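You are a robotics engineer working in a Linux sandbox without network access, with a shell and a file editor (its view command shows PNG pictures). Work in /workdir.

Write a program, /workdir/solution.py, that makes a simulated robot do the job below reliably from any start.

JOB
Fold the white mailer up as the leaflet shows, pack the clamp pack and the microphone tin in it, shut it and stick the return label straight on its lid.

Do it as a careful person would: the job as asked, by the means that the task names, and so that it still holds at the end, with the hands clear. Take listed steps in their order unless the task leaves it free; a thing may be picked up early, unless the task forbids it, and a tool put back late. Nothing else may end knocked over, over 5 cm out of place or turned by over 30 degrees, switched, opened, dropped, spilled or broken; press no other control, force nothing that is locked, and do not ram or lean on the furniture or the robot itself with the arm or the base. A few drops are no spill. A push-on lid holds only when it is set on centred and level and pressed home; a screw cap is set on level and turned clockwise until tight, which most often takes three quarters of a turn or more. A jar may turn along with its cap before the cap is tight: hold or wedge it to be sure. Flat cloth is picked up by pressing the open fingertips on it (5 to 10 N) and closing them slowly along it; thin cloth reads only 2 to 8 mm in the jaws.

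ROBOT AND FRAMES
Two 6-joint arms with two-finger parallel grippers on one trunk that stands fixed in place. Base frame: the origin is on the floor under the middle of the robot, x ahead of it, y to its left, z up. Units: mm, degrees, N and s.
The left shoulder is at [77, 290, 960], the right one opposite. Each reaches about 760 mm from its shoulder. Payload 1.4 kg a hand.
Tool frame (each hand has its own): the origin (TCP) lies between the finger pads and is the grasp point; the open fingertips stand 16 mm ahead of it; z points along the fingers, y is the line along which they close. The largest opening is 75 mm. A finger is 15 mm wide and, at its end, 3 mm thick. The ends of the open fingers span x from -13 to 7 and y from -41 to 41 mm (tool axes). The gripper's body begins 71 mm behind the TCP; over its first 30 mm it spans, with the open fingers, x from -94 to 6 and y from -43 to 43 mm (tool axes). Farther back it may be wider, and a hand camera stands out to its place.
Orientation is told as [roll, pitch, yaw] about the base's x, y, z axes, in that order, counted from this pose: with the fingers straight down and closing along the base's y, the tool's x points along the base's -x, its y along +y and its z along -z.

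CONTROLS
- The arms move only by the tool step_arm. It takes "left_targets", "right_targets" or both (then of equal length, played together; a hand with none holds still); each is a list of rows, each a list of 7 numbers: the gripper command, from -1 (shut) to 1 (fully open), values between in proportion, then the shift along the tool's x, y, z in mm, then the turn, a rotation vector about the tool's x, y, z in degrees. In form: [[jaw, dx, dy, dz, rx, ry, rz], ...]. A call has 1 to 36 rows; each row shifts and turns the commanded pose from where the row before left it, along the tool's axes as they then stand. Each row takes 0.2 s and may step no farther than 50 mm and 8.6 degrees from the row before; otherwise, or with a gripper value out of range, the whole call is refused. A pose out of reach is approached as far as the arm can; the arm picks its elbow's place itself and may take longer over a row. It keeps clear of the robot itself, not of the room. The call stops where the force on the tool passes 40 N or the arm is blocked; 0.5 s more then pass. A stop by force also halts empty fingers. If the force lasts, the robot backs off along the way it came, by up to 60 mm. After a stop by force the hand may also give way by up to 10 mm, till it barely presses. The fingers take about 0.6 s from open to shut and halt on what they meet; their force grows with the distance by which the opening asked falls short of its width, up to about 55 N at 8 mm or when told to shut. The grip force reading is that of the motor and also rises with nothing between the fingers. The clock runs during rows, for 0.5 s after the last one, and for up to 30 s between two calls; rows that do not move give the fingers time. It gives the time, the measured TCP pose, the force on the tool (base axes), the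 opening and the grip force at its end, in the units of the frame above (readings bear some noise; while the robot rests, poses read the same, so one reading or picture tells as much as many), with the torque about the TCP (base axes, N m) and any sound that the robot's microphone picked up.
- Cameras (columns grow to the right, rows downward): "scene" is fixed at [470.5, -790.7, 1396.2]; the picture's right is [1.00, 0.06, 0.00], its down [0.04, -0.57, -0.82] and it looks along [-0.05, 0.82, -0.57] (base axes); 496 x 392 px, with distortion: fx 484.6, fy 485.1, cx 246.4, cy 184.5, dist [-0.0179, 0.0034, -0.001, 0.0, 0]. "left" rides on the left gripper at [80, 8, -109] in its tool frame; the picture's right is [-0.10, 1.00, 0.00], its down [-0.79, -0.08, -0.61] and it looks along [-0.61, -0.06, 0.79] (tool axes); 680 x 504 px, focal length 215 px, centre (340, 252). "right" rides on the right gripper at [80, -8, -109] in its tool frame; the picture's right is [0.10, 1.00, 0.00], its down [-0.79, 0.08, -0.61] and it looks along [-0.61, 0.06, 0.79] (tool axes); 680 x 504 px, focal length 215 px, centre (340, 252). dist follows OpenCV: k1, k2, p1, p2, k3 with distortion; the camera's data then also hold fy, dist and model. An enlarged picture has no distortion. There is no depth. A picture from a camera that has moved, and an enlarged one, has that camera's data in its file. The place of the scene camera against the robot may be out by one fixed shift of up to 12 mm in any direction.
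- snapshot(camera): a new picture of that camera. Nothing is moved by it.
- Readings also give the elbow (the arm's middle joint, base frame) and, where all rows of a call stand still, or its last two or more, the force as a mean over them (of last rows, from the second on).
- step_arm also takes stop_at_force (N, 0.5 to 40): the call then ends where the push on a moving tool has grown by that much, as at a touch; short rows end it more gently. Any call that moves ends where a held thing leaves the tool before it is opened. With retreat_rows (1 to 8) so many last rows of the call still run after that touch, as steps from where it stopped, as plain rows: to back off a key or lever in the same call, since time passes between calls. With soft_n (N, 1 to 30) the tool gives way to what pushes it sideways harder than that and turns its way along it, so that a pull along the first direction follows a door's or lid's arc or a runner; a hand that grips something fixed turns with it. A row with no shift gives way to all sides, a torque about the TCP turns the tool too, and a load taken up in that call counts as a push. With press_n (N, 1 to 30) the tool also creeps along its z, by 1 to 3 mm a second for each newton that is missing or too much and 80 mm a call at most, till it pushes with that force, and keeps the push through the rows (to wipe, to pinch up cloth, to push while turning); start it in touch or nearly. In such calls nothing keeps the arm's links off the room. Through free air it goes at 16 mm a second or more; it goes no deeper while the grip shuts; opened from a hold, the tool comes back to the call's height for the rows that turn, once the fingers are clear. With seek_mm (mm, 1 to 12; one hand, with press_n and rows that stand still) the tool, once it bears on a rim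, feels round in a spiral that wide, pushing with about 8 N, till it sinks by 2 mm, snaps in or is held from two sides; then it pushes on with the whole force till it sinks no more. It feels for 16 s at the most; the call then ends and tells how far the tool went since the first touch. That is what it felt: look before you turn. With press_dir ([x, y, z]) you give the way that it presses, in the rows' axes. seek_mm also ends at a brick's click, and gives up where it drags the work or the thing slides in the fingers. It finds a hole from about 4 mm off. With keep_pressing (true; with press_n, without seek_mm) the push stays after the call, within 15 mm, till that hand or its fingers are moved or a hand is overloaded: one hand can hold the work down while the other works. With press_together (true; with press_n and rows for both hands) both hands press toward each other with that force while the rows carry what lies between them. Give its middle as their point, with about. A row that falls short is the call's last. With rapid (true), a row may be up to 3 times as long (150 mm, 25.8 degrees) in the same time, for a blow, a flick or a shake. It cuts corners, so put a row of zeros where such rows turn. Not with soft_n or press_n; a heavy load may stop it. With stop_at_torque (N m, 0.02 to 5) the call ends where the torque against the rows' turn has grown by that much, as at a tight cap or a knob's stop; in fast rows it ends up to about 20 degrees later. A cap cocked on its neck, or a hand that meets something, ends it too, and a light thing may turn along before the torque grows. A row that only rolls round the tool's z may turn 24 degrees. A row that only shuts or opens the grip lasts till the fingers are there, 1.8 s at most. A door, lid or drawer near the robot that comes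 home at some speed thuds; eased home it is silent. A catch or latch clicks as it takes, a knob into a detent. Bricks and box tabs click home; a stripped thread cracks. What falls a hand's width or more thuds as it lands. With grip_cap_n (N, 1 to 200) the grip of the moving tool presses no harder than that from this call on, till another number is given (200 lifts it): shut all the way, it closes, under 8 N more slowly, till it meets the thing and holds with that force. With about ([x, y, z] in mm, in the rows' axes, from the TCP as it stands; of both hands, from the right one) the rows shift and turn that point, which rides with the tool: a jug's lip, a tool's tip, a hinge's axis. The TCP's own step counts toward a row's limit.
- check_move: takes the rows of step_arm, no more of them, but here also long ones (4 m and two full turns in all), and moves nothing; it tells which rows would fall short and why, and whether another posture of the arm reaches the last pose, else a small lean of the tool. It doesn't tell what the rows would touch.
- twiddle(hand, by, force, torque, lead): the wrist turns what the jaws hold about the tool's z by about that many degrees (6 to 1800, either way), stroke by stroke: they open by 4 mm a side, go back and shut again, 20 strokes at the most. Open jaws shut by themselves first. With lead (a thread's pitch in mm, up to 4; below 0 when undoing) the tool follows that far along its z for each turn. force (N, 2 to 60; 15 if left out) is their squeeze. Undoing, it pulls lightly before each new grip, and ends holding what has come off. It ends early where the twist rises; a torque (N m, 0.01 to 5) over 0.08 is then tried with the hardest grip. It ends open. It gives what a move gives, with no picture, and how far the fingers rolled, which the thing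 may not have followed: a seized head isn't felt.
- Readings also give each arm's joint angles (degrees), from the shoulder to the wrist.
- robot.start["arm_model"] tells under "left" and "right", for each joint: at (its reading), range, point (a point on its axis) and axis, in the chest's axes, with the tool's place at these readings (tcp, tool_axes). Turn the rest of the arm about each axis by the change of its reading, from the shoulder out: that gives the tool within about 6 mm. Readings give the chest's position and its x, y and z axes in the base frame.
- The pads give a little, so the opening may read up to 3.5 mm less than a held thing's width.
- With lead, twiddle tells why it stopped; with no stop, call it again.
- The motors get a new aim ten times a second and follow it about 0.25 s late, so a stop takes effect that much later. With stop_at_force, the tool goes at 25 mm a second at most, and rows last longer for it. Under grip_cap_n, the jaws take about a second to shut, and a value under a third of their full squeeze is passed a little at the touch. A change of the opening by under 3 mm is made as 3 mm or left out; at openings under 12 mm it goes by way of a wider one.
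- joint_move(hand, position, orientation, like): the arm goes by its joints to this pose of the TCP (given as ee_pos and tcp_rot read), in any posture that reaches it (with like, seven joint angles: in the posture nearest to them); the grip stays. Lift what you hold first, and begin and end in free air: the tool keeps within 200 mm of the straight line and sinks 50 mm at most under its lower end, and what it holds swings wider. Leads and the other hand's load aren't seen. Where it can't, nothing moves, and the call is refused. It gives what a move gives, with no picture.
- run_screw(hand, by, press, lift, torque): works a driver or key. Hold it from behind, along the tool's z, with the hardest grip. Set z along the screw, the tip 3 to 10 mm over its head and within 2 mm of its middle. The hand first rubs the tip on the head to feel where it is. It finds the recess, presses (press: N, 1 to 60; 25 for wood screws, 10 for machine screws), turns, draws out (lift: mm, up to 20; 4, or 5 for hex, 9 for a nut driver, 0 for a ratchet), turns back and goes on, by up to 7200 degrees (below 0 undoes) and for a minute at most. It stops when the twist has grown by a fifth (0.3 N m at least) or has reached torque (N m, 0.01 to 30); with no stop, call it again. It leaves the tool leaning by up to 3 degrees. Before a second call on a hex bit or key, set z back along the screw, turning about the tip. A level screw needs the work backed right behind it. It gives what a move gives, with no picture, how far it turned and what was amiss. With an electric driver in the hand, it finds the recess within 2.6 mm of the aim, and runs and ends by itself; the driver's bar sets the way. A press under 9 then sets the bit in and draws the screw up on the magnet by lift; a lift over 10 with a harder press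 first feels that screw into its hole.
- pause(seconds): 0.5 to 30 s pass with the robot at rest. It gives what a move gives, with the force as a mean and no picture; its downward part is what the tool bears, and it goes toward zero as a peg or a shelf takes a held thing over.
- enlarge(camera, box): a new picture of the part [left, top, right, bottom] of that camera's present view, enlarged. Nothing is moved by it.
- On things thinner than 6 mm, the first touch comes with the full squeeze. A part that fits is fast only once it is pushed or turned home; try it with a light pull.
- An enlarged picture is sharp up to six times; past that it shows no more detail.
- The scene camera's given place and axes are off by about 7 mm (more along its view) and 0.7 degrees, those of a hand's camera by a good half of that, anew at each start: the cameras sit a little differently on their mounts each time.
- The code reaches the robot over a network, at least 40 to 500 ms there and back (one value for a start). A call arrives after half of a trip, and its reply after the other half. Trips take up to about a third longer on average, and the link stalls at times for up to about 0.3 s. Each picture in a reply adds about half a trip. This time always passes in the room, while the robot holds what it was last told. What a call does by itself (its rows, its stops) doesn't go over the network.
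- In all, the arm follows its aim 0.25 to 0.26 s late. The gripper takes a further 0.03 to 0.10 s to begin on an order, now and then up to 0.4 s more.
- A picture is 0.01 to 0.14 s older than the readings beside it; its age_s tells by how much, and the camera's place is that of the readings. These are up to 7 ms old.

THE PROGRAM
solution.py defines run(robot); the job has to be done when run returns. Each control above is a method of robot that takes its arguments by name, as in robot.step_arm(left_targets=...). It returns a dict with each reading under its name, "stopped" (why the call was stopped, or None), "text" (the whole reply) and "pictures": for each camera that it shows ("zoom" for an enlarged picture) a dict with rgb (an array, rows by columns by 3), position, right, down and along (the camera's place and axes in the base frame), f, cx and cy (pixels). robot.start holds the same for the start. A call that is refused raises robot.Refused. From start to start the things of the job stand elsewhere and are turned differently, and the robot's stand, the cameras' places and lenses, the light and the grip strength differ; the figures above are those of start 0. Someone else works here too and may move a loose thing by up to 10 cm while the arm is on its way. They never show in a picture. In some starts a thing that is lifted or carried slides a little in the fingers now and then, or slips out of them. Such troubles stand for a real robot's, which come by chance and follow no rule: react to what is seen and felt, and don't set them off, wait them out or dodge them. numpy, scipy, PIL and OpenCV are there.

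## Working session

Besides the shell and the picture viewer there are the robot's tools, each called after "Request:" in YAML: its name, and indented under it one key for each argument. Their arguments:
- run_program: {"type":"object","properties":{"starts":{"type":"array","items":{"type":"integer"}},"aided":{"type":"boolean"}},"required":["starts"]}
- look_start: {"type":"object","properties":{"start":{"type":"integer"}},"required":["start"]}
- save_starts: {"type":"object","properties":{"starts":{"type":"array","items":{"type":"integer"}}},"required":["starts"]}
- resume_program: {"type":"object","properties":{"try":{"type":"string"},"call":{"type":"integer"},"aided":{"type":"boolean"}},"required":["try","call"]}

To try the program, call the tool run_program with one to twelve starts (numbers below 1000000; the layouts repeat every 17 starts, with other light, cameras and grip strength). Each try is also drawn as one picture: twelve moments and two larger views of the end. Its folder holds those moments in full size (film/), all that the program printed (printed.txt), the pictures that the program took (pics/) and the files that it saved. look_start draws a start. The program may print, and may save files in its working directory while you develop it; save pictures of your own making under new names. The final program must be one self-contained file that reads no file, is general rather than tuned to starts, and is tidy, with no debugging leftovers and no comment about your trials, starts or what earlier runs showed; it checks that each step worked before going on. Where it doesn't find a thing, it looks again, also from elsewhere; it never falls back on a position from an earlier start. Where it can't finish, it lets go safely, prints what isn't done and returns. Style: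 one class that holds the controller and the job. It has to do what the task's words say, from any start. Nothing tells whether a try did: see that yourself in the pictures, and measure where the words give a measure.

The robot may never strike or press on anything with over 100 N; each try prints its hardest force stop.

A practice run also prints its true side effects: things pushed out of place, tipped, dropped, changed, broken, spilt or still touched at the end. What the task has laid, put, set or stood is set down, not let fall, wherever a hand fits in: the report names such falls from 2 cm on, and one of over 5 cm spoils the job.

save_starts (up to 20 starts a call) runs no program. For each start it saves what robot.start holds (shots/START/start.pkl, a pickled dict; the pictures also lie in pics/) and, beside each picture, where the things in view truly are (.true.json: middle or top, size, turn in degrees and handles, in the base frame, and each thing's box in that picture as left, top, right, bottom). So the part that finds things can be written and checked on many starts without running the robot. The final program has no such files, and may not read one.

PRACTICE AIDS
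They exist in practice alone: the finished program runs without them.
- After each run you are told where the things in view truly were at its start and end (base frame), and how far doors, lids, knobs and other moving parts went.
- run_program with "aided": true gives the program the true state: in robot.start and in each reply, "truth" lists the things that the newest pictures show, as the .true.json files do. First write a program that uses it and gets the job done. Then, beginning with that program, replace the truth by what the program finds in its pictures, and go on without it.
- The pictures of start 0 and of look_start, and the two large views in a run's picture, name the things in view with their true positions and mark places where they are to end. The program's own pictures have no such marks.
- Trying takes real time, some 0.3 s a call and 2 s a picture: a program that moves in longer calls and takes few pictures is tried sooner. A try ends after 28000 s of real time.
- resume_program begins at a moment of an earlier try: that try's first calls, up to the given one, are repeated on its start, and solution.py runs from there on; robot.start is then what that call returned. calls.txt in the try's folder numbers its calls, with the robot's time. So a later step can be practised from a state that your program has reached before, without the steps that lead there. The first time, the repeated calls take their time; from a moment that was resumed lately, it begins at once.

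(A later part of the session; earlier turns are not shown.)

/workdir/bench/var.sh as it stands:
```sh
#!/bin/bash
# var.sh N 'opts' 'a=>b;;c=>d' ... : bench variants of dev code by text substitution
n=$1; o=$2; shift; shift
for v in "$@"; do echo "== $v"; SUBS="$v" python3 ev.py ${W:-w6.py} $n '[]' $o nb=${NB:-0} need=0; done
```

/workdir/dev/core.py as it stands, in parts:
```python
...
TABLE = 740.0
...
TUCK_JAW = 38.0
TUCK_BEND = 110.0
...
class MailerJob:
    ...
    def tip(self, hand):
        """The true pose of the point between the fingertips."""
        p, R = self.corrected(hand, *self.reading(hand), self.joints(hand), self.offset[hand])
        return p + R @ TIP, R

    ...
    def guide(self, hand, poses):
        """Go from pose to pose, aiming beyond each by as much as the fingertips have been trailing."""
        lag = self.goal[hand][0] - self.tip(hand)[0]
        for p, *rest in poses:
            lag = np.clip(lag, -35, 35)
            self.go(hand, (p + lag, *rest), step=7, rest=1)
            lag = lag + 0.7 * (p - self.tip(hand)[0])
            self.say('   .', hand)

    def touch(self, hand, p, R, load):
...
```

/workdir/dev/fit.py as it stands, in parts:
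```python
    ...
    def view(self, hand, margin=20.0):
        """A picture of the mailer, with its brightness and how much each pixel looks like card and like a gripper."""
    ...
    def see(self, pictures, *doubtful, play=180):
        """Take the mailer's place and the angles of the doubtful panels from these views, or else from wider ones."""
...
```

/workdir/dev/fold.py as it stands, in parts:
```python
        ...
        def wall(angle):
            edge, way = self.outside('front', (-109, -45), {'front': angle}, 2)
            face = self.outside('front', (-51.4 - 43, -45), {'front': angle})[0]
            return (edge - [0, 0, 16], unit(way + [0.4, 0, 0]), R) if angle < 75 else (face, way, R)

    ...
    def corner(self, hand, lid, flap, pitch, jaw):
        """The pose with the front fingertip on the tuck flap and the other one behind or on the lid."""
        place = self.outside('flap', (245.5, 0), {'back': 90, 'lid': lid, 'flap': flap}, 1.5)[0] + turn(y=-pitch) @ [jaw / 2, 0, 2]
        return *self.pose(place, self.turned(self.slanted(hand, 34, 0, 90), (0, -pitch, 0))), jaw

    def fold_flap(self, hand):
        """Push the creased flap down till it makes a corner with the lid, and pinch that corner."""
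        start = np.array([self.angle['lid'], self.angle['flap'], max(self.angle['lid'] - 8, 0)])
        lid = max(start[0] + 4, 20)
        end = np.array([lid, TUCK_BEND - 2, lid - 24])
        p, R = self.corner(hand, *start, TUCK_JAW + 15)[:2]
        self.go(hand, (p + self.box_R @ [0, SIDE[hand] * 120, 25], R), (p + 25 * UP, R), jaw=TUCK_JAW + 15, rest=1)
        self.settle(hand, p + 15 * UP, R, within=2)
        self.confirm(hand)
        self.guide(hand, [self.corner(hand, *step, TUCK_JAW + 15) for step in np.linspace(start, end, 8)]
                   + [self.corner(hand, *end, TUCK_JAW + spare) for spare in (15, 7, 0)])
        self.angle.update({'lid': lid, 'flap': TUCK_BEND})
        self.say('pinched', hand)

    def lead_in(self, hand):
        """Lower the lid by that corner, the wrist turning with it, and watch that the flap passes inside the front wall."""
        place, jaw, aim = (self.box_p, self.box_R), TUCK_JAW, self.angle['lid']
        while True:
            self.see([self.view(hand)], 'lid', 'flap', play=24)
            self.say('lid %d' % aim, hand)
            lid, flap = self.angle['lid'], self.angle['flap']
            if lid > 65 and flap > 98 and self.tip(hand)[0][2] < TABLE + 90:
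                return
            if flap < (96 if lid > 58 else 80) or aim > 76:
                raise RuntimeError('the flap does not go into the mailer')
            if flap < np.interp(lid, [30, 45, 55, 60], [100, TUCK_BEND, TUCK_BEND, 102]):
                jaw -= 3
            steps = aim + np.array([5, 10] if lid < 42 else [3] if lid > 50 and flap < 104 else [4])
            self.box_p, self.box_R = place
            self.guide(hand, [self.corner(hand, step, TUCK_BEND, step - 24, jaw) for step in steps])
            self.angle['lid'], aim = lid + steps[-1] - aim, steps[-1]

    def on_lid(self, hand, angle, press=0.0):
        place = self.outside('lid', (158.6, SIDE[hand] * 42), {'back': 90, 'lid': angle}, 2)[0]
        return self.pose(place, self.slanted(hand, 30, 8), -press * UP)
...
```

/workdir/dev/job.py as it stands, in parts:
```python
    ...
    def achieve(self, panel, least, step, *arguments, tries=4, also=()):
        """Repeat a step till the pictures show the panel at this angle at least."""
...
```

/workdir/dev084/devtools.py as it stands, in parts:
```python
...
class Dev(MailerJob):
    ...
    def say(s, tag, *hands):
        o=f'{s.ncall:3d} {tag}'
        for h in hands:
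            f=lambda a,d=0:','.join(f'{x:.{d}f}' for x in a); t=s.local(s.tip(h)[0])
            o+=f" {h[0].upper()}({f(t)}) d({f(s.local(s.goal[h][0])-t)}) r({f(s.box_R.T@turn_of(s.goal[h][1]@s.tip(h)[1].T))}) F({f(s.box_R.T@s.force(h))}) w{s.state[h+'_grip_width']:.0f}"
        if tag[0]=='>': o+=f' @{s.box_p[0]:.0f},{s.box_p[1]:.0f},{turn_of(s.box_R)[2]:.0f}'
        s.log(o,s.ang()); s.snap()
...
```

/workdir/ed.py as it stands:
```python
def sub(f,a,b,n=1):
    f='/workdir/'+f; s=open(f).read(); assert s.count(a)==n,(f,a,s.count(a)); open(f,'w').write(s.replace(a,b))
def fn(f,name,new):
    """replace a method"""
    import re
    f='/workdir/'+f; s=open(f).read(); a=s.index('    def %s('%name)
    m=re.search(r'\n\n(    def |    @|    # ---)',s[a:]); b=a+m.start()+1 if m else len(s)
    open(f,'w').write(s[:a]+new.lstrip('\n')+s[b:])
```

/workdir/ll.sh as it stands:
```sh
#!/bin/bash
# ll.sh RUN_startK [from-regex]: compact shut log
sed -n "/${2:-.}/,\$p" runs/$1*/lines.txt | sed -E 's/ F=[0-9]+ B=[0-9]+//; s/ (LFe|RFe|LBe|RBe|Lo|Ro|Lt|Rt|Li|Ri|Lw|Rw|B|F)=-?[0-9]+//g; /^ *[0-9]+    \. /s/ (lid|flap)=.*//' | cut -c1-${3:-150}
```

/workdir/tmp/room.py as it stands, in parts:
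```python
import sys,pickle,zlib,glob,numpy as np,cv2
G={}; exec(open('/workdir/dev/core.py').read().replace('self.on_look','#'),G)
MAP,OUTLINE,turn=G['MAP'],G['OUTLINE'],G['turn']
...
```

```bash
cd /workdir; sed -i "s/start\[0\] + 4, 20)/start[0] - 8, 20)/" dev/fold.py; cd bench; ./var.sh 80 "lid=(-3,1) rest=(42,50)" "" "TUCK_BEND = 110=>TUCK_BEND = 113" "[100, TUCK_BEND, TUCK_BEND, 102]=>[106, TUCK_BEND, TUCK_BEND, 108]" "self.corner(hand, step, TUCK_BEND, step - 24=>self.corner(hand, step, TUCK_BEND + 6, step - 24" "[100, TUCK_BEND, TUCK_BEND, 102]=>[106, TUCK_BEND, TUCK_BEND, 106];;self.corner(hand, step, TUCK_BEND, step - 24=>self.corner(hand, step, TUCK_BEND + 4, step - 24"
```

```text
== 
in 74/80, good 74; peak [110. 114. 117. 122.] dx [-9.  1. 17.] tilt 3.0 calls 37.0
== TUCK_BEND = 110=>TUCK_BEND = 113
in 80/80, good 77; peak [112. 118. 121. 135.] dx [-9.  2. 19.] tilt 3.0 calls 36.0
== [100, TUCK_BEND, TUCK_BEND, 102]=>[106, TUCK_BEND, TUCK_BEND, 108]
in 75/80, good 75; peak [110. 115. 118. 122.] dx [-9.  1. 12.] tilt 3.0 calls 36.0
== self.corner(hand, step, TUCK_BEND, step - 24=>self.corner(hand, step, TUCK_BEND + 6, step - 24
in 79/80, good 78; peak [111. 116. 120. 134.] dx [-2.  7. 29.] tilt 8.0 calls 36.0
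== [100, TUCK_BEND, TUCK_BEND, 102]=>[106, TUCK_BEND, TUCK_BEND, 106];;self.corner(hand, step, TUCK_BEND, step - 24=>self.corner(hand, step, TUCK_BEND + 4, step - 24
in 80/80, good 79; peak [112. 116. 119. 131.] dx [-4.  5. 28.] tilt 3.0 calls 36.0
```

```bash
cd /workdir; python3 - <<'E'
from ed import *
sub('dev/fold.py',"if flap < np.interp(lid, [30, 45, 55, 60], [100, TUCK_BEND, TUCK_BEND, 102]):","if flap < np.interp(lid, [30, 45, 55, 60], [106, TUCK_BEND, TUCK_BEND, 104]):")
sub('dev/fold.py',"self.corner(hand, step, TUCK_BEND, step - 24","self.corner(hand, step, TUCK_BEND + 4, step - 24")
E
cat > dev/e44.py <<'E'
def experiment(s):
    s.achieve('lid', 85, s.shut, tries=3, also=('flap',))
E
python3 mk.py dev/e44.py 084_start137:507
```

```text
(no output)
```

Request:
resume_program:
  try: "084_start137"
  call: 507
  aided: true

```text
start 137: the program ran to its end; ended at 1048 s after 76 calls; force stops 0; side effects: none; picture: runs/092_start137/film.png
truly, at the start (base frame, mm): white mailer middle [376.0, 15.0, 741.0], turned -129.0 degrees; clamp pack middle [419.0, 340.0, 752.0], turned 113.0 degrees; white mailer inside top [379.0, 12.0, 743.0], turned -129.0 degrees; microphone tin middle [328.0, 309.0, 752.0], turned 109.0 degrees; return label middle [354.0, -299.0, 815.0], turned -92.0 degrees; white mailer right outer wall middle [305.0, -72.0, 741.0], turned to -0.0 degrees (shut 90.0, open 0.0); white mailer right front ear middle [250.0, -15.0, 741.0], turned to -0.0 degrees (shut 90.0, open 0.0); white mailer right wall top middle [285.0, -97.0, 741.0], turned to -0.0 degrees (shut 90.0, open 0.0); white mailer right inner wall middle [266.0, -121.0, 741.0], turned to -0.0 degrees (shut 90.0, open 0.0); white mailer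 left front ear middle [379.0, 144.0, 741.0], turned to -0.0 degrees (shut 90.0, open 0.0); white mailer right back ear middle [372.0, -114.0, 741.0], turned to 0.0 degrees (shut 90.0, open 0.0); white mailer front wall middle [314.0, 65.0, 741.0], turned to 0.0 degrees (shut 90.0, open 0.0); loan tray middle [373.0, 324.0, 744.0], turned 109.0 degrees; white mailer back wall middle [438.0, -36.0, 741.0], turned to -0.0 degrees (shut 90.0, open 0.0); white mailer left outer wall middle [446.0, 102.0, 741.0], turned to -0.0 degrees (shut 90.0, open 0.0); white mailer left wall top middle [466.0, 127.0, 741.0], turned to -0.0 degrees (shut 90.0, open 0.0)
truly, at the end (base frame, mm): white mailer middle [387.0, 69.0, 741.0], turned -85.0 degrees; return label middle [354.0, -299.0, 815.0], turned -92.0 degrees; loan tray middle [373.0, 324.0, 744.0], turned 109.0 degrees; white mailer left wall top middle [381.0, 149.0, 799.0], turned to 82.9 degrees (shut 90.0, open 0.0); white mailer right wall top middle [394.0, -11.0, 799.0], turned to 81.2 degrees (shut 90.0, open 0.0); white mailer left outer wall middle [381.0, 152.0, 770.0], turned to 89.5 degrees (shut 90.0, open 0.0); white mailer right outer wall middle [394.0, -15.0, 770.0], turned to 89.6 degrees (shut 90.0, open 0.0); white mailer left inner wall middle [381.0, 145.0, 772.0], turned to 96.3 degrees (shut 90.0, open 0.0); white mailer left front ear middle [352.0, 146.0, 769.0], turned to 89.5 degrees (shut 90.0, open 0.0); white mailer left lid wing middle [383.0, 140.0, 776.0], turned to 91.6 degrees (shut 90.0, open 0.0); white mailer right inner wall middle [394.0, -8.0, 772.0], turned to 98.0 degrees (shut 90.0, open 0.0); white mailer right front ear middle [365.0, -14.0, 769.0], turned to 89.5 degrees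 (shut 90.0, open 0.0); white mailer right lid wing middle [394.0, -2.0, 776.0], turned to 92.2 degrees (shut 90.0, open 0.0); white mailer right back ear middle [422.0, -9.0, 768.0], turned to 89.5 degrees (shut 90.0, open 0.0); label feeder middle [395.0, -301.0, 777.0], turned -92.0 degrees; white mailer lid middle [388.0, 69.0, 796.0], turned to 91.4 degrees (shut 90.0, open 0.0)
truly, parts that move: white mailer right outer wall turns from 90 (shut) to 0 (open) degrees: -0 at the start, -0 to 89.6 on the way, 89.6 at the end; white mailer right front ear turns from 90 (shut) to 0 (open) degrees: -0 at the start, -0 to 89.5 on the way, 89.5 at the end; white mailer right wall top turns from 90 (shut) to 0 (open) degrees: -0 at the start, -0 to 81.2 on the way, 81.2 at the end; white mailer right inner wall turns from 90 (shut) to 0 (open) degrees: -0 at the start, -0 to 98 on the way, 98 at the end; white mailer left front ear turns from 90 (shut) to 0 (open) degrees: -0 at the start, -0 to 89.5 on the way, 89.5 at the end; white mailer right back ear turns from 90 (shut) to 0 (open) degrees: 0 at the start, 0 to 89.5 on the way, 89.5 at the end; white mailer front wall turns from 90 (shut) to 0 (open) degrees: 0 at the start, 0 to 90.1 on the way, 89.2 at the end; white mailer back wall turns from 90 (shut) to 0 (open) degrees: -0 at the start, -0 to 91.3 on the way, 91.2 at the end
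trouble: the flap does not go into the mailer
```

```bash
cd /workdir; ./ll.sh 092 pinched | grep -v '   \. '
```

```text
537 pinched R(5,1,127) d(1,-6,-14) r(-2,-0,-0) F(1,0,5) w38 lid=26 flap=110 |box 1,-1,1 y-0 t0
538   see q0.26 moved 3 err -1,-3,-0 lid=27/26 flap=108/110
538 lid 20 R(4,-2,127) d(1,-7,-14) r(-2,-0,-0) F(1,0,5) w38 lid=26 flap=110 |box -1,-3,1 y-0 t0
541   see q0.29 moved 2 err 2,-3,-2 lid=38/35 flap=113/113
541 lid 30 R(-4,-2,116) d(6,-7,-5) r(-2,-1,-0) F(-1,-1,2) w38 lid=35 flap=113 |box 2,-3,1 y-2 t0
544   see q0.33 moved 2 err -1,-1,0 lid=43/42 flap=114/114
544 lid 40 R(-13,-1,109) d(3,-6,-4) r(-1,-1,-0) F(1,1,2) w38 lid=42 flap=114 |box -1,-1,1 y0 t0
546   see q0.33 moved 2 err -1,-2,0 lid=48/46 flap=114/114
546 lid 44 R(-16,-1,105) d(2,-6,-4) r(-1,-1,-0) F(1,2,1) w38 lid=46 flap=114 |box -1,-2,1 y0 t0
548   see q0.33 moved 5 err -4,-2,1 lid=46/48 flap=116/117
548 lid 48 R(-22,-2,100) d(-0,-6,-4) r(-1,0,-0) F(1,2,2) w38 lid=48 flap=117 |box -4,-2,1 y1 t0
550   see q0.33 moved 8 err -7,-2,1 lid=48/53 flap=115/117
550 lid 52 R(-28,-2,95) d(-2,-6,-4) r(-1,-0,-0) F(1,3,3) w38 lid=53 flap=117 |box -7,-2,1 y1 t0
552   see q0.31 moved 1 err 0,-2,1 lid=57/56 flap=117/116
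552 lid 56 R(-24,-1,92) d(-3,-6,-5) r(-1,0,0) F(1,1,2) w38 lid=56 flap=116 |box 0,-2,1 y1 t0
554   see q0.29 moved 7 err -4,-5,4 lid=59/57 flap=112/115
554 lid 60 R(-31,-6,91) d(-3,-7,-11) r(-2,1,-0) F(-0,-1,3) w38 lid=57 flap=115 |box -4,-5,1 y4 t0
556   see q0.32 moved 1 err 1,-1,1 lid=69/66 flap=97/113
556 lid 64 R(-28,-2,79) d(-3,-6,-11) r(-1,1,0) F(-1,-2,4) w38 lid=66 flap=113 |box 1,-1,1 y1 t0
558   see q0.33 moved 2 err 1,-3,1 lid=74/71 flap=96/119
558 lid 67 R(-29,-2,75) d(-4,-7,-12) r(-2,1,-0) F(-1,-0,2) w34 lid=71 flap=119 |box 1,-3,1 y1 t0
558 trouble in shut: the flap does not go into the mailer L(58,6,20) d(-1,-1,-8) r(0,0,0) F(-1,1,10) w56 R(-29,-2,75) d(-4,-7,-12) r(-2,1,-0) F(-1,-0,
570   see q0.44 moved 5 err 0,-0,-1 lid=66/65 flap=108/105
570 > lid @396,47,1 lid=65 flap=105 |box 0,-0,1 y-1 t0
571 taken L(5,45,82) d(2,-3,-1) r(-1,-0,0) F(1,-1,3) w0 lid=65 flap=105 |box -1,-0,1 y-1 t0
572 press L(-1,46,60) d(2,-4,0) r(-1,-0,0) F(1,-0,4) w0 lid=88 flap=92 |box -1,1,1 y-1 t0
573 press L(-2,49,56) d(3,-7,4) r(-2,-1,0) F(0,0,8) w0 lid=91 flap=88 |box -1,3,1 y0 t0
574 press L(-2,49,56) d(4,-7,5) r(-2,-1,-0) F(1,-0,13) w0 lid=91 flap=88 |box -1,3,1 y0 t0
583   see q0.41 moved 4 err 1,-1,-0 lid=92 flap=84
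583 > lid @393,51,2 |box 1,-1,1 y-0 t0
```

```bash
cd /workdir; python3 - <<'E'
from ed import *
fn('dev/fold.py','lead_in','''    def lead_in(self, hand):
        """Lower the lid by that corner, the wrist turning with it, and watch that the flap passes inside the front wall."""
        place, jaw, aim, flap = (self.box_p, self.box_R), TUCK_JAW, self.angle['lid'], 0
        while True:
            self.see([self.view(hand)], 'lid', 'flap', play=24)
            self.say('lid %d' % aim, hand)
            lid = self.angle['lid']
            flap = max(self.angle['flap'], flap - 4) if lid > 58 else self.angle['flap']
            if lid > 64 and flap > 98 and self.tip(hand)[0][2] < TABLE + 90:
                return
            if flap < (96 if lid > 58 else 80) or aim > 76:
                raise RuntimeError('the flap does not go into the mailer')
            if flap < np.interp(lid, [30, 45, 55, 62], [106, TUCK_BEND, TUCK_BEND, 102]):
                jaw -= 3
            steps = aim + np.array([5, 10] if lid < 42 else [3] if lid > 50 and flap < 104 else [4])
            self.box_p, self.box_R = place
            self.guide(hand, [self.corner(hand, step, TUCK_BEND + 4, step - 24, jaw) for step in steps])
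            self.angle.update({'lid': lid + steps[-1] - aim, 'flap': flap})
            aim = steps[-1]
''')
sub('dev/core.py',"            self.say('   .', hand)\n","")
E
cd bench; ./var.sh 60 "lid=(-3,1) rest=(42,50)" ""; cd ..; cat dev/see.py dev/things.py; cat sumr.py; cat dev/all.py
```

```text
== 
in 60/60, good 60; peak [112. 116. 119. 126.] dx [-4.  5. 28.] tilt 3.0 calls 36.0

    # ---------------------------------------------------------------- the table from above

    def tones(self, picture):
        """The picture's colours as shares of the card's, and where it shows card and where wood."""
        rgb = cv2.GaussianBlur(picture['rgb'].astype(np.float32), (0, 0), 0.8) / self.white[picture['camera']]
        coolness = (rgb[..., 2] + 0.02) / (rgb[..., 0] + 0.02)
        return rgb, (rgb.min(2) > 0.5) & (coolness > 0.75), coolness < 0.55

    def from_above(self, picture, image, height=0.0):
        """What an image of this picture's size shows of each cell of the map, at a height above the table."""
        return np.nan_to_num(self.sample(image.astype(np.float32), self.project(picture, MAP + height * UP)))

    @staticmethod
    def stencil(outline, size):
        """How much of each cell of a square lies inside an outline about its middle."""
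        cells = np.zeros((8 * size + 4, 8 * size + 4), np.float32)
        cv2.fillPoly(cells, [np.round(4 * (outline[:, ::-1] + size) + 1.5).astype(np.int32)], 1)
        return cv2.resize(cells, None, fx=0.25, fy=0.25, interpolation=cv2.INTER_AREA)

    def find_blank(self, pictures):
        """Find the flat blank anywhere on the table; returns how well it matches, 1 being a perfect match."""
        votes = seen = 0
        for picture in pictures:
            _, card, wood = self.tones(picture)
            votes, seen = votes + self.from_above(picture, 1.0 * card - wood), seen + self.from_above(picture, card | wood)
        size, best = 100, -1.0
        votes = np.pad(votes / np.maximum(seen, 1), size)
        for yaw in range(-180, 180, 3):
            inside = self.stencil(OUTLINE @ turn(z=yaw)[:2, :2].T / CELL, size)
            around = cv2.dilate(inside, np.ones((21, 21), np.uint8)) - inside
            match = cv2.matchTemplate(votes, np.float32(inside / inside.sum() - around / around.sum()) / 2, cv2.TM_CCORR)
            if match.max() > best:
                best, self.box_p, self.box_R = match.max(), MAP[np.unravel_index(match.argmax(), match.shape)], turn(z=yaw)
        return best

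    def survey(self, pictures):
        """Map how far each spot of the table is from its edges and from other things than the flat blank."""
        blank = OUTLINE @ self.box_R[:2, :2].T + self.box_p[:2] - MAP[0, 0, :2]
        free = cv2.fillPoly(np.zeros(MAP.shape[:2], np.uint8), [np.int32(blank[:, ::-1] / CELL)], 1)
        free |= sum(self.from_above(picture, self.tones(picture)[2]) for picture in pictures) > 0.5
        free = cv2.morphologyEx(free, cv2.MORPH_CLOSE, np.ones((3, 3), np.uint8))
        _, parts, sizes, _ = cv2.connectedComponentsWithStats(1 - free)
        free[sizes[parts, cv2.CC_STAT_AREA] < 150] = 1
        _, parts, sizes, _ = cv2.connectedComponentsWithStats(cv2.morphologyEx(free, cv2.MORPH_OPEN, np.ones((19, 19), np.uint8)))
        free = parts == 1 + sizes[1:, cv2.CC_STAT_AREA].argmax()
        self.room = CELL * (distance_transform_edt(free) - distance_transform_edt(~free))

    def room_at(self, spots):
        cells = np.clip(np.round((spots - MAP[0, 0, :2]) / CELL).astype(int), 0, np.array(self.room.shape) - 1)
        return self.room[cells[..., 0], cells[..., 1]]

    def place_for(self, x, y, back=261, left=206, right=206, hand=()):
        """The place nearest to (x, y) with room for the blank, as far as it extends to each side, and for a hand at these spots."""
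        places = np.stack(np.meshgrid(np.arange(306, x + 70, CELL), y + np.arange(-75, 76, CELL)), -1).reshape(-1, 2)
        rim = self.rim_points(np.clip(OUTLINE, [-25, -right], [back, left]))[0]
        spots = np.vstack([rim, *hand])
        wanted = np.r_[np.where((np.abs(rim[:, 1]) > 100), 26, 12), [14] * len(hand)]
        cost = (np.maximum(wanted - self.room_at(places[:, None] + spots), 0) ** 2).sum(1) / 30
        cost += 0.15 * np.linalg.norm((places - [x, y]) * [1.5, 1], axis=1) + 0.5 * np.maximum(345 - places[:, 0], 0)
        return np.r_[places[cost.argmin()], TABLE]

    def route(self, target, swing):
        """Places and turns of the blank on the way to a target that keeps it clearest of other things."""
        yaw, rim = turn_of(self.box_R)[2], self.rim_points(OUTLINE)[0]
        s = np.linspace(0, 1, int(max(np.linalg.norm(target - self.box_p) / 8, abs(swing) / 3)) + 2)[:, None]
        routes = [[(self.box_p + [x, y, 0] * (target - self.box_p), turn(z=yaw - w * swing)) for x, y, w in s + s * (1 - s) * haste]
                  for haste in product((0, 1, -1), repeat=3)]
        return min(routes, key=lambda route: sum(np.maximum(8 - self.room_at(p[:2] + rim @ R[:2, :2].T), 0).max() ** 2 for p, R in route))

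    def locate_blank(self):
        """Find the flat blank from the parked hands, or else from farther out."""
        for x in (0, 120):
            for h in HANDS:
                p, R = self.park(h)
                self.go(h, (p + [x, 0, 0], turn(y=-x / 6) @ R), jaw=0, step=40, rest=1)
                self.anchor(h)
            match = self.find_blank([self.look(camera) for camera in (*HANDS, 'scene')])
            self.log('blank', match, self.box_p, turn_of(self.box_R)[2])
            if match > 0.45:
                return self.see([self.view(h) for h in HANDS]) if self.views else None
        raise RuntimeError('the blank is not to be seen')

    # ---------------------------------------------------------------- the things and the label

    def match(self, picture, name, origin, extent, cell, yaws, axes=np.eye(3)):
        """Find a thing's outline on a plane, within `extent` of its origin; returns the score, the middle and the turn."""
        outline, tint = THINGS[name]
        size = int((np.linalg.norm(outline, axis=1).max() + 10) / cell)
        steps = cell * np.arange(-size - extent // cell, size + extent // cell + 1)
        grid = origin + steps[:, None, None] * axes[:, 0] + steps[:, None] * axes[:, 1]
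        rgb = self.sample(self.tones(picture)[0], self.project(picture, grid))

        def directions(image):
            along, across = np.gradient(cv2.GaussianBlur(image, (0, 0), 0.8), axis=(0, 1))
            return (along + 1j * across) ** 2

        slope = np.nan_to_num(directions(np.log(rgb + 0.1)))
        slope = slope.sum(2) / (np.abs(slope).sum(2) + 0.003)
        features = np.nan_to_num(np.dstack([slope.real, slope.imag, np.clip(rgb @ tint, 0, 1)])).astype(np.float32)
        best = (-1.0, origin, 0.0)
        for yaw in yaws:
            inside = self.stencil(outline @ turn(z=yaw)[:2, :2].T / cell, size)
            around = cv2.dilate(inside, np.ones((2 * int(4 / cell) + 1,) * 2)) - inside
            rim = directions(inside) / np.abs(directions(inside)).sum()
            pattern = np.dstack([rim.real, rim.imag, inside / inside.sum() - 0.7 * around / around.sum()]).astype(np.float32)
            scores = cv2.matchTemplate(features, pattern, cv2.TM_CCORR) / 2
            if scores.max() > best[0]:
                best = scores.max(), grid[size:, size:][np.unravel_index(scores.argmax(), scores.shape)], yaw
        return best

    def find(self, hand, name, top):
        """Look for a thing from above, from one place after another; returns the middle of its top, its turn and the picture."""
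        for x, y, lean in ((400, 310, 20), (490, 310, 32), (310, 330, 8), (430, 420, 22), (420, 235, 26)):
            self.go(hand, (np.array([x, SIDE[hand] * y, top + 135]), turn(y=-lean) @ DOWN), jaw=0, rest=1)
            picture = self.look(hand)
            score, p, yaw = self.match(picture, name, np.array([440, SIDE[hand] * 260, top]), 290, 2, range(0, 180, 4))
            self.log('   find', name, '%.2f' % score, p, yaw)
            if score > 0.6:
                return p, yaw, picture
        raise RuntimeError('the %s is not to be seen' % name)

    def refind(self, hand, name, p, yaw):
        """The place of a thing, and by how much its turn was misjudged, from a hand that is about to take it."""
        score, near, turned = self.match(self.look_at(hand, p, 75), name, p, 20, 1, yaw + np.arange(-10, 11))
        self.log('   refind', '%.2f' % score, near - p, turned - yaw)
        if score < 0.5 or np.linalg.norm(near - p) > 15:
            raise RuntimeError('the %s has been moved' % name)
        return near, turned - yaw

    def find_label(self, hand):
        """The middle of the label and its turn, counted along it toward the feeder, which is cooler in colour than the table."""
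        p, yaw, picture = self.find(hand, 'return label', LABEL_TOP)
        patch = np.stack(np.meshgrid(np.linspace(65, 95, 5), np.linspace(-40, 40, 9), 0), -1)[:, :, 0]

        def warmth(angle):
            rgb = np.nan_to_num(self.sample(self.tones(picture)[0], self.project(picture, p + patch @ turn(z=angle).T)))
            return np.mean((rgb[..., 0] - rgb[..., 2]) / (rgb[..., 0] + rgb[..., 2] + 0.05))

        self.log('   warmth', warmth(yaw), warmth(yaw - 180))
        return p, min((yaw, yaw - 180), key=warmth)

    def is_packed(self, name, pictures):
        score, p, _ = max((self.match(picture, name, self.at(0, 0, 20), 60, 1.5, range(0, 180, 6)) for picture in pictures),
                          key=lambda found: found[0])
        self.log('   packed', name, '%.2f' % score, self.local(p))
        return score > 0.42 and (np.abs(self.local(p)[:2]) < (35, 60)).all()
import sys,glob,re
# sumr.py RUN : one compact report per start
for d in sorted(glob.glob('/workdir/runs/'+sys.argv[1]+'*'),key=lambda d:int(d.split('start')[-1])):
    try: L=open(d+'/lines.txt').read().split('\n')
    except Exception as e: print(d,'no log'); continue
    k=int(d.split('start')[-1]); out=[]; seq=[]; q=[]
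    for l in L:
        m=re.match(r'\s*(\d+) > ([a-z ]+)@',l)
        if m: seq.append(''.join(w[0] for w in m.group(2).split()).upper() if ' ' in m.group(2).strip() else m.group(2).strip()); continue
        m=re.search(r'(\d+)   see q([\d.]+) moved (\d+) err (-?\d+),(-?\d+),(-?\d+)(.*)',l)
        if m:
            q.append(float(m.group(2))); bad=[x for x in re.findall(r'(\w+)=(-?\d+)/(-?\d+)',m.group(7)) if abs(int(x[1])-int(x[2]))>8]
            if max(abs(int(m.group(4))),abs(int(m.group(5))))>5 or abs(int(m.group(6)))>3 or bad: out.append(l.strip()[:110])
        elif re.search('trouble|STOP|ERR|thud|crack',l): out.append(re.sub(r' [LR]\(.*','',l.strip()).replace('out of reach, approached as far as the arm can','short').replace('; the commanded pose is now the measured one','')[:170])
        elif re.search('on lid|packed|held|dodge',l) and '!' not in l: out.append(l.strip()[:90])
    print(f'== {k} (layout {k%17})',' '.join(seq),'| minq %.2f'%min(q or [0]),'| last call',([re.match(r'\s*(\d+) ',l).group(1) for l in L if re.match(r'\s*(\d+) ',l)] or ['?'])[-1])
    for o in out: print('   ',o)
def experiment(s):
    s.work()
```

```bash
cd /workdir; ls; wc -l dev/*.py | tail -60
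```

```text
bench
dev
dev083
dev084
dry.py
ed.py
hist.py
hs.py
jd.py
lg.py
ll.sh
mk.py
out.sh
pics
runs
shots
show.py
solution.py
start0
sumr.py
tmp
tr.py
    33 dev/e11.py
    36 dev/e12.py
    19 dev/e13.py
    11 dev/e14.py
    23 dev/e15.py
     7 dev/e16.py
    22 dev/e17.py
    10 dev/e18.py
    36 dev/e19.py
    27 dev/e2.py
    11 dev/e20.py
    17 dev/e21.py
    26 dev/e22.py
     4 dev/e23.py
     7 dev/e24.py
    12 dev/e25.py
    12 dev/e26.py
    11 dev/e27.py
     5 dev/e28.py
     6 dev/e29.py
    29 dev/e3.py
     6 dev/e30.py
    20 dev/e31.py
     9 dev/e32.py
    17 dev/e33.py
    13 dev/e34.py
    19 dev/e35.py
    18 dev/e36.py
    11 dev/e37.py
     9 dev/e38.py
     8 dev/e39.py
    12 dev/e4.py
     3 dev/e40.py
    11 dev/e41.py
    19 dev/e42.py
    19 dev/e43.py
     2 dev/e44.py
     5 dev/e44d.py
     4 dev/e45d.py
     8 dev/e46d.py
    20 dev/e5.py
    33 dev/e6.py
    17 dev/e7.py
    20 dev/e8.py
    20 dev/e9.py
   195 dev/fit.py
    68 dev/flat.py
   446 dev/fold.py
   402 dev/fold_076.py
   402 dev/fold_078.py
   399 dev/fold_firm.py
   256 dev/fold_q.py
   273 dev/fold_q5.py
   228 dev/fold_w.py
   410 dev/job.py
    44 dev/kin.py
   125 dev/plan.py
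    82 dev/see.py
    65 dev/things.py
  4805 total
```

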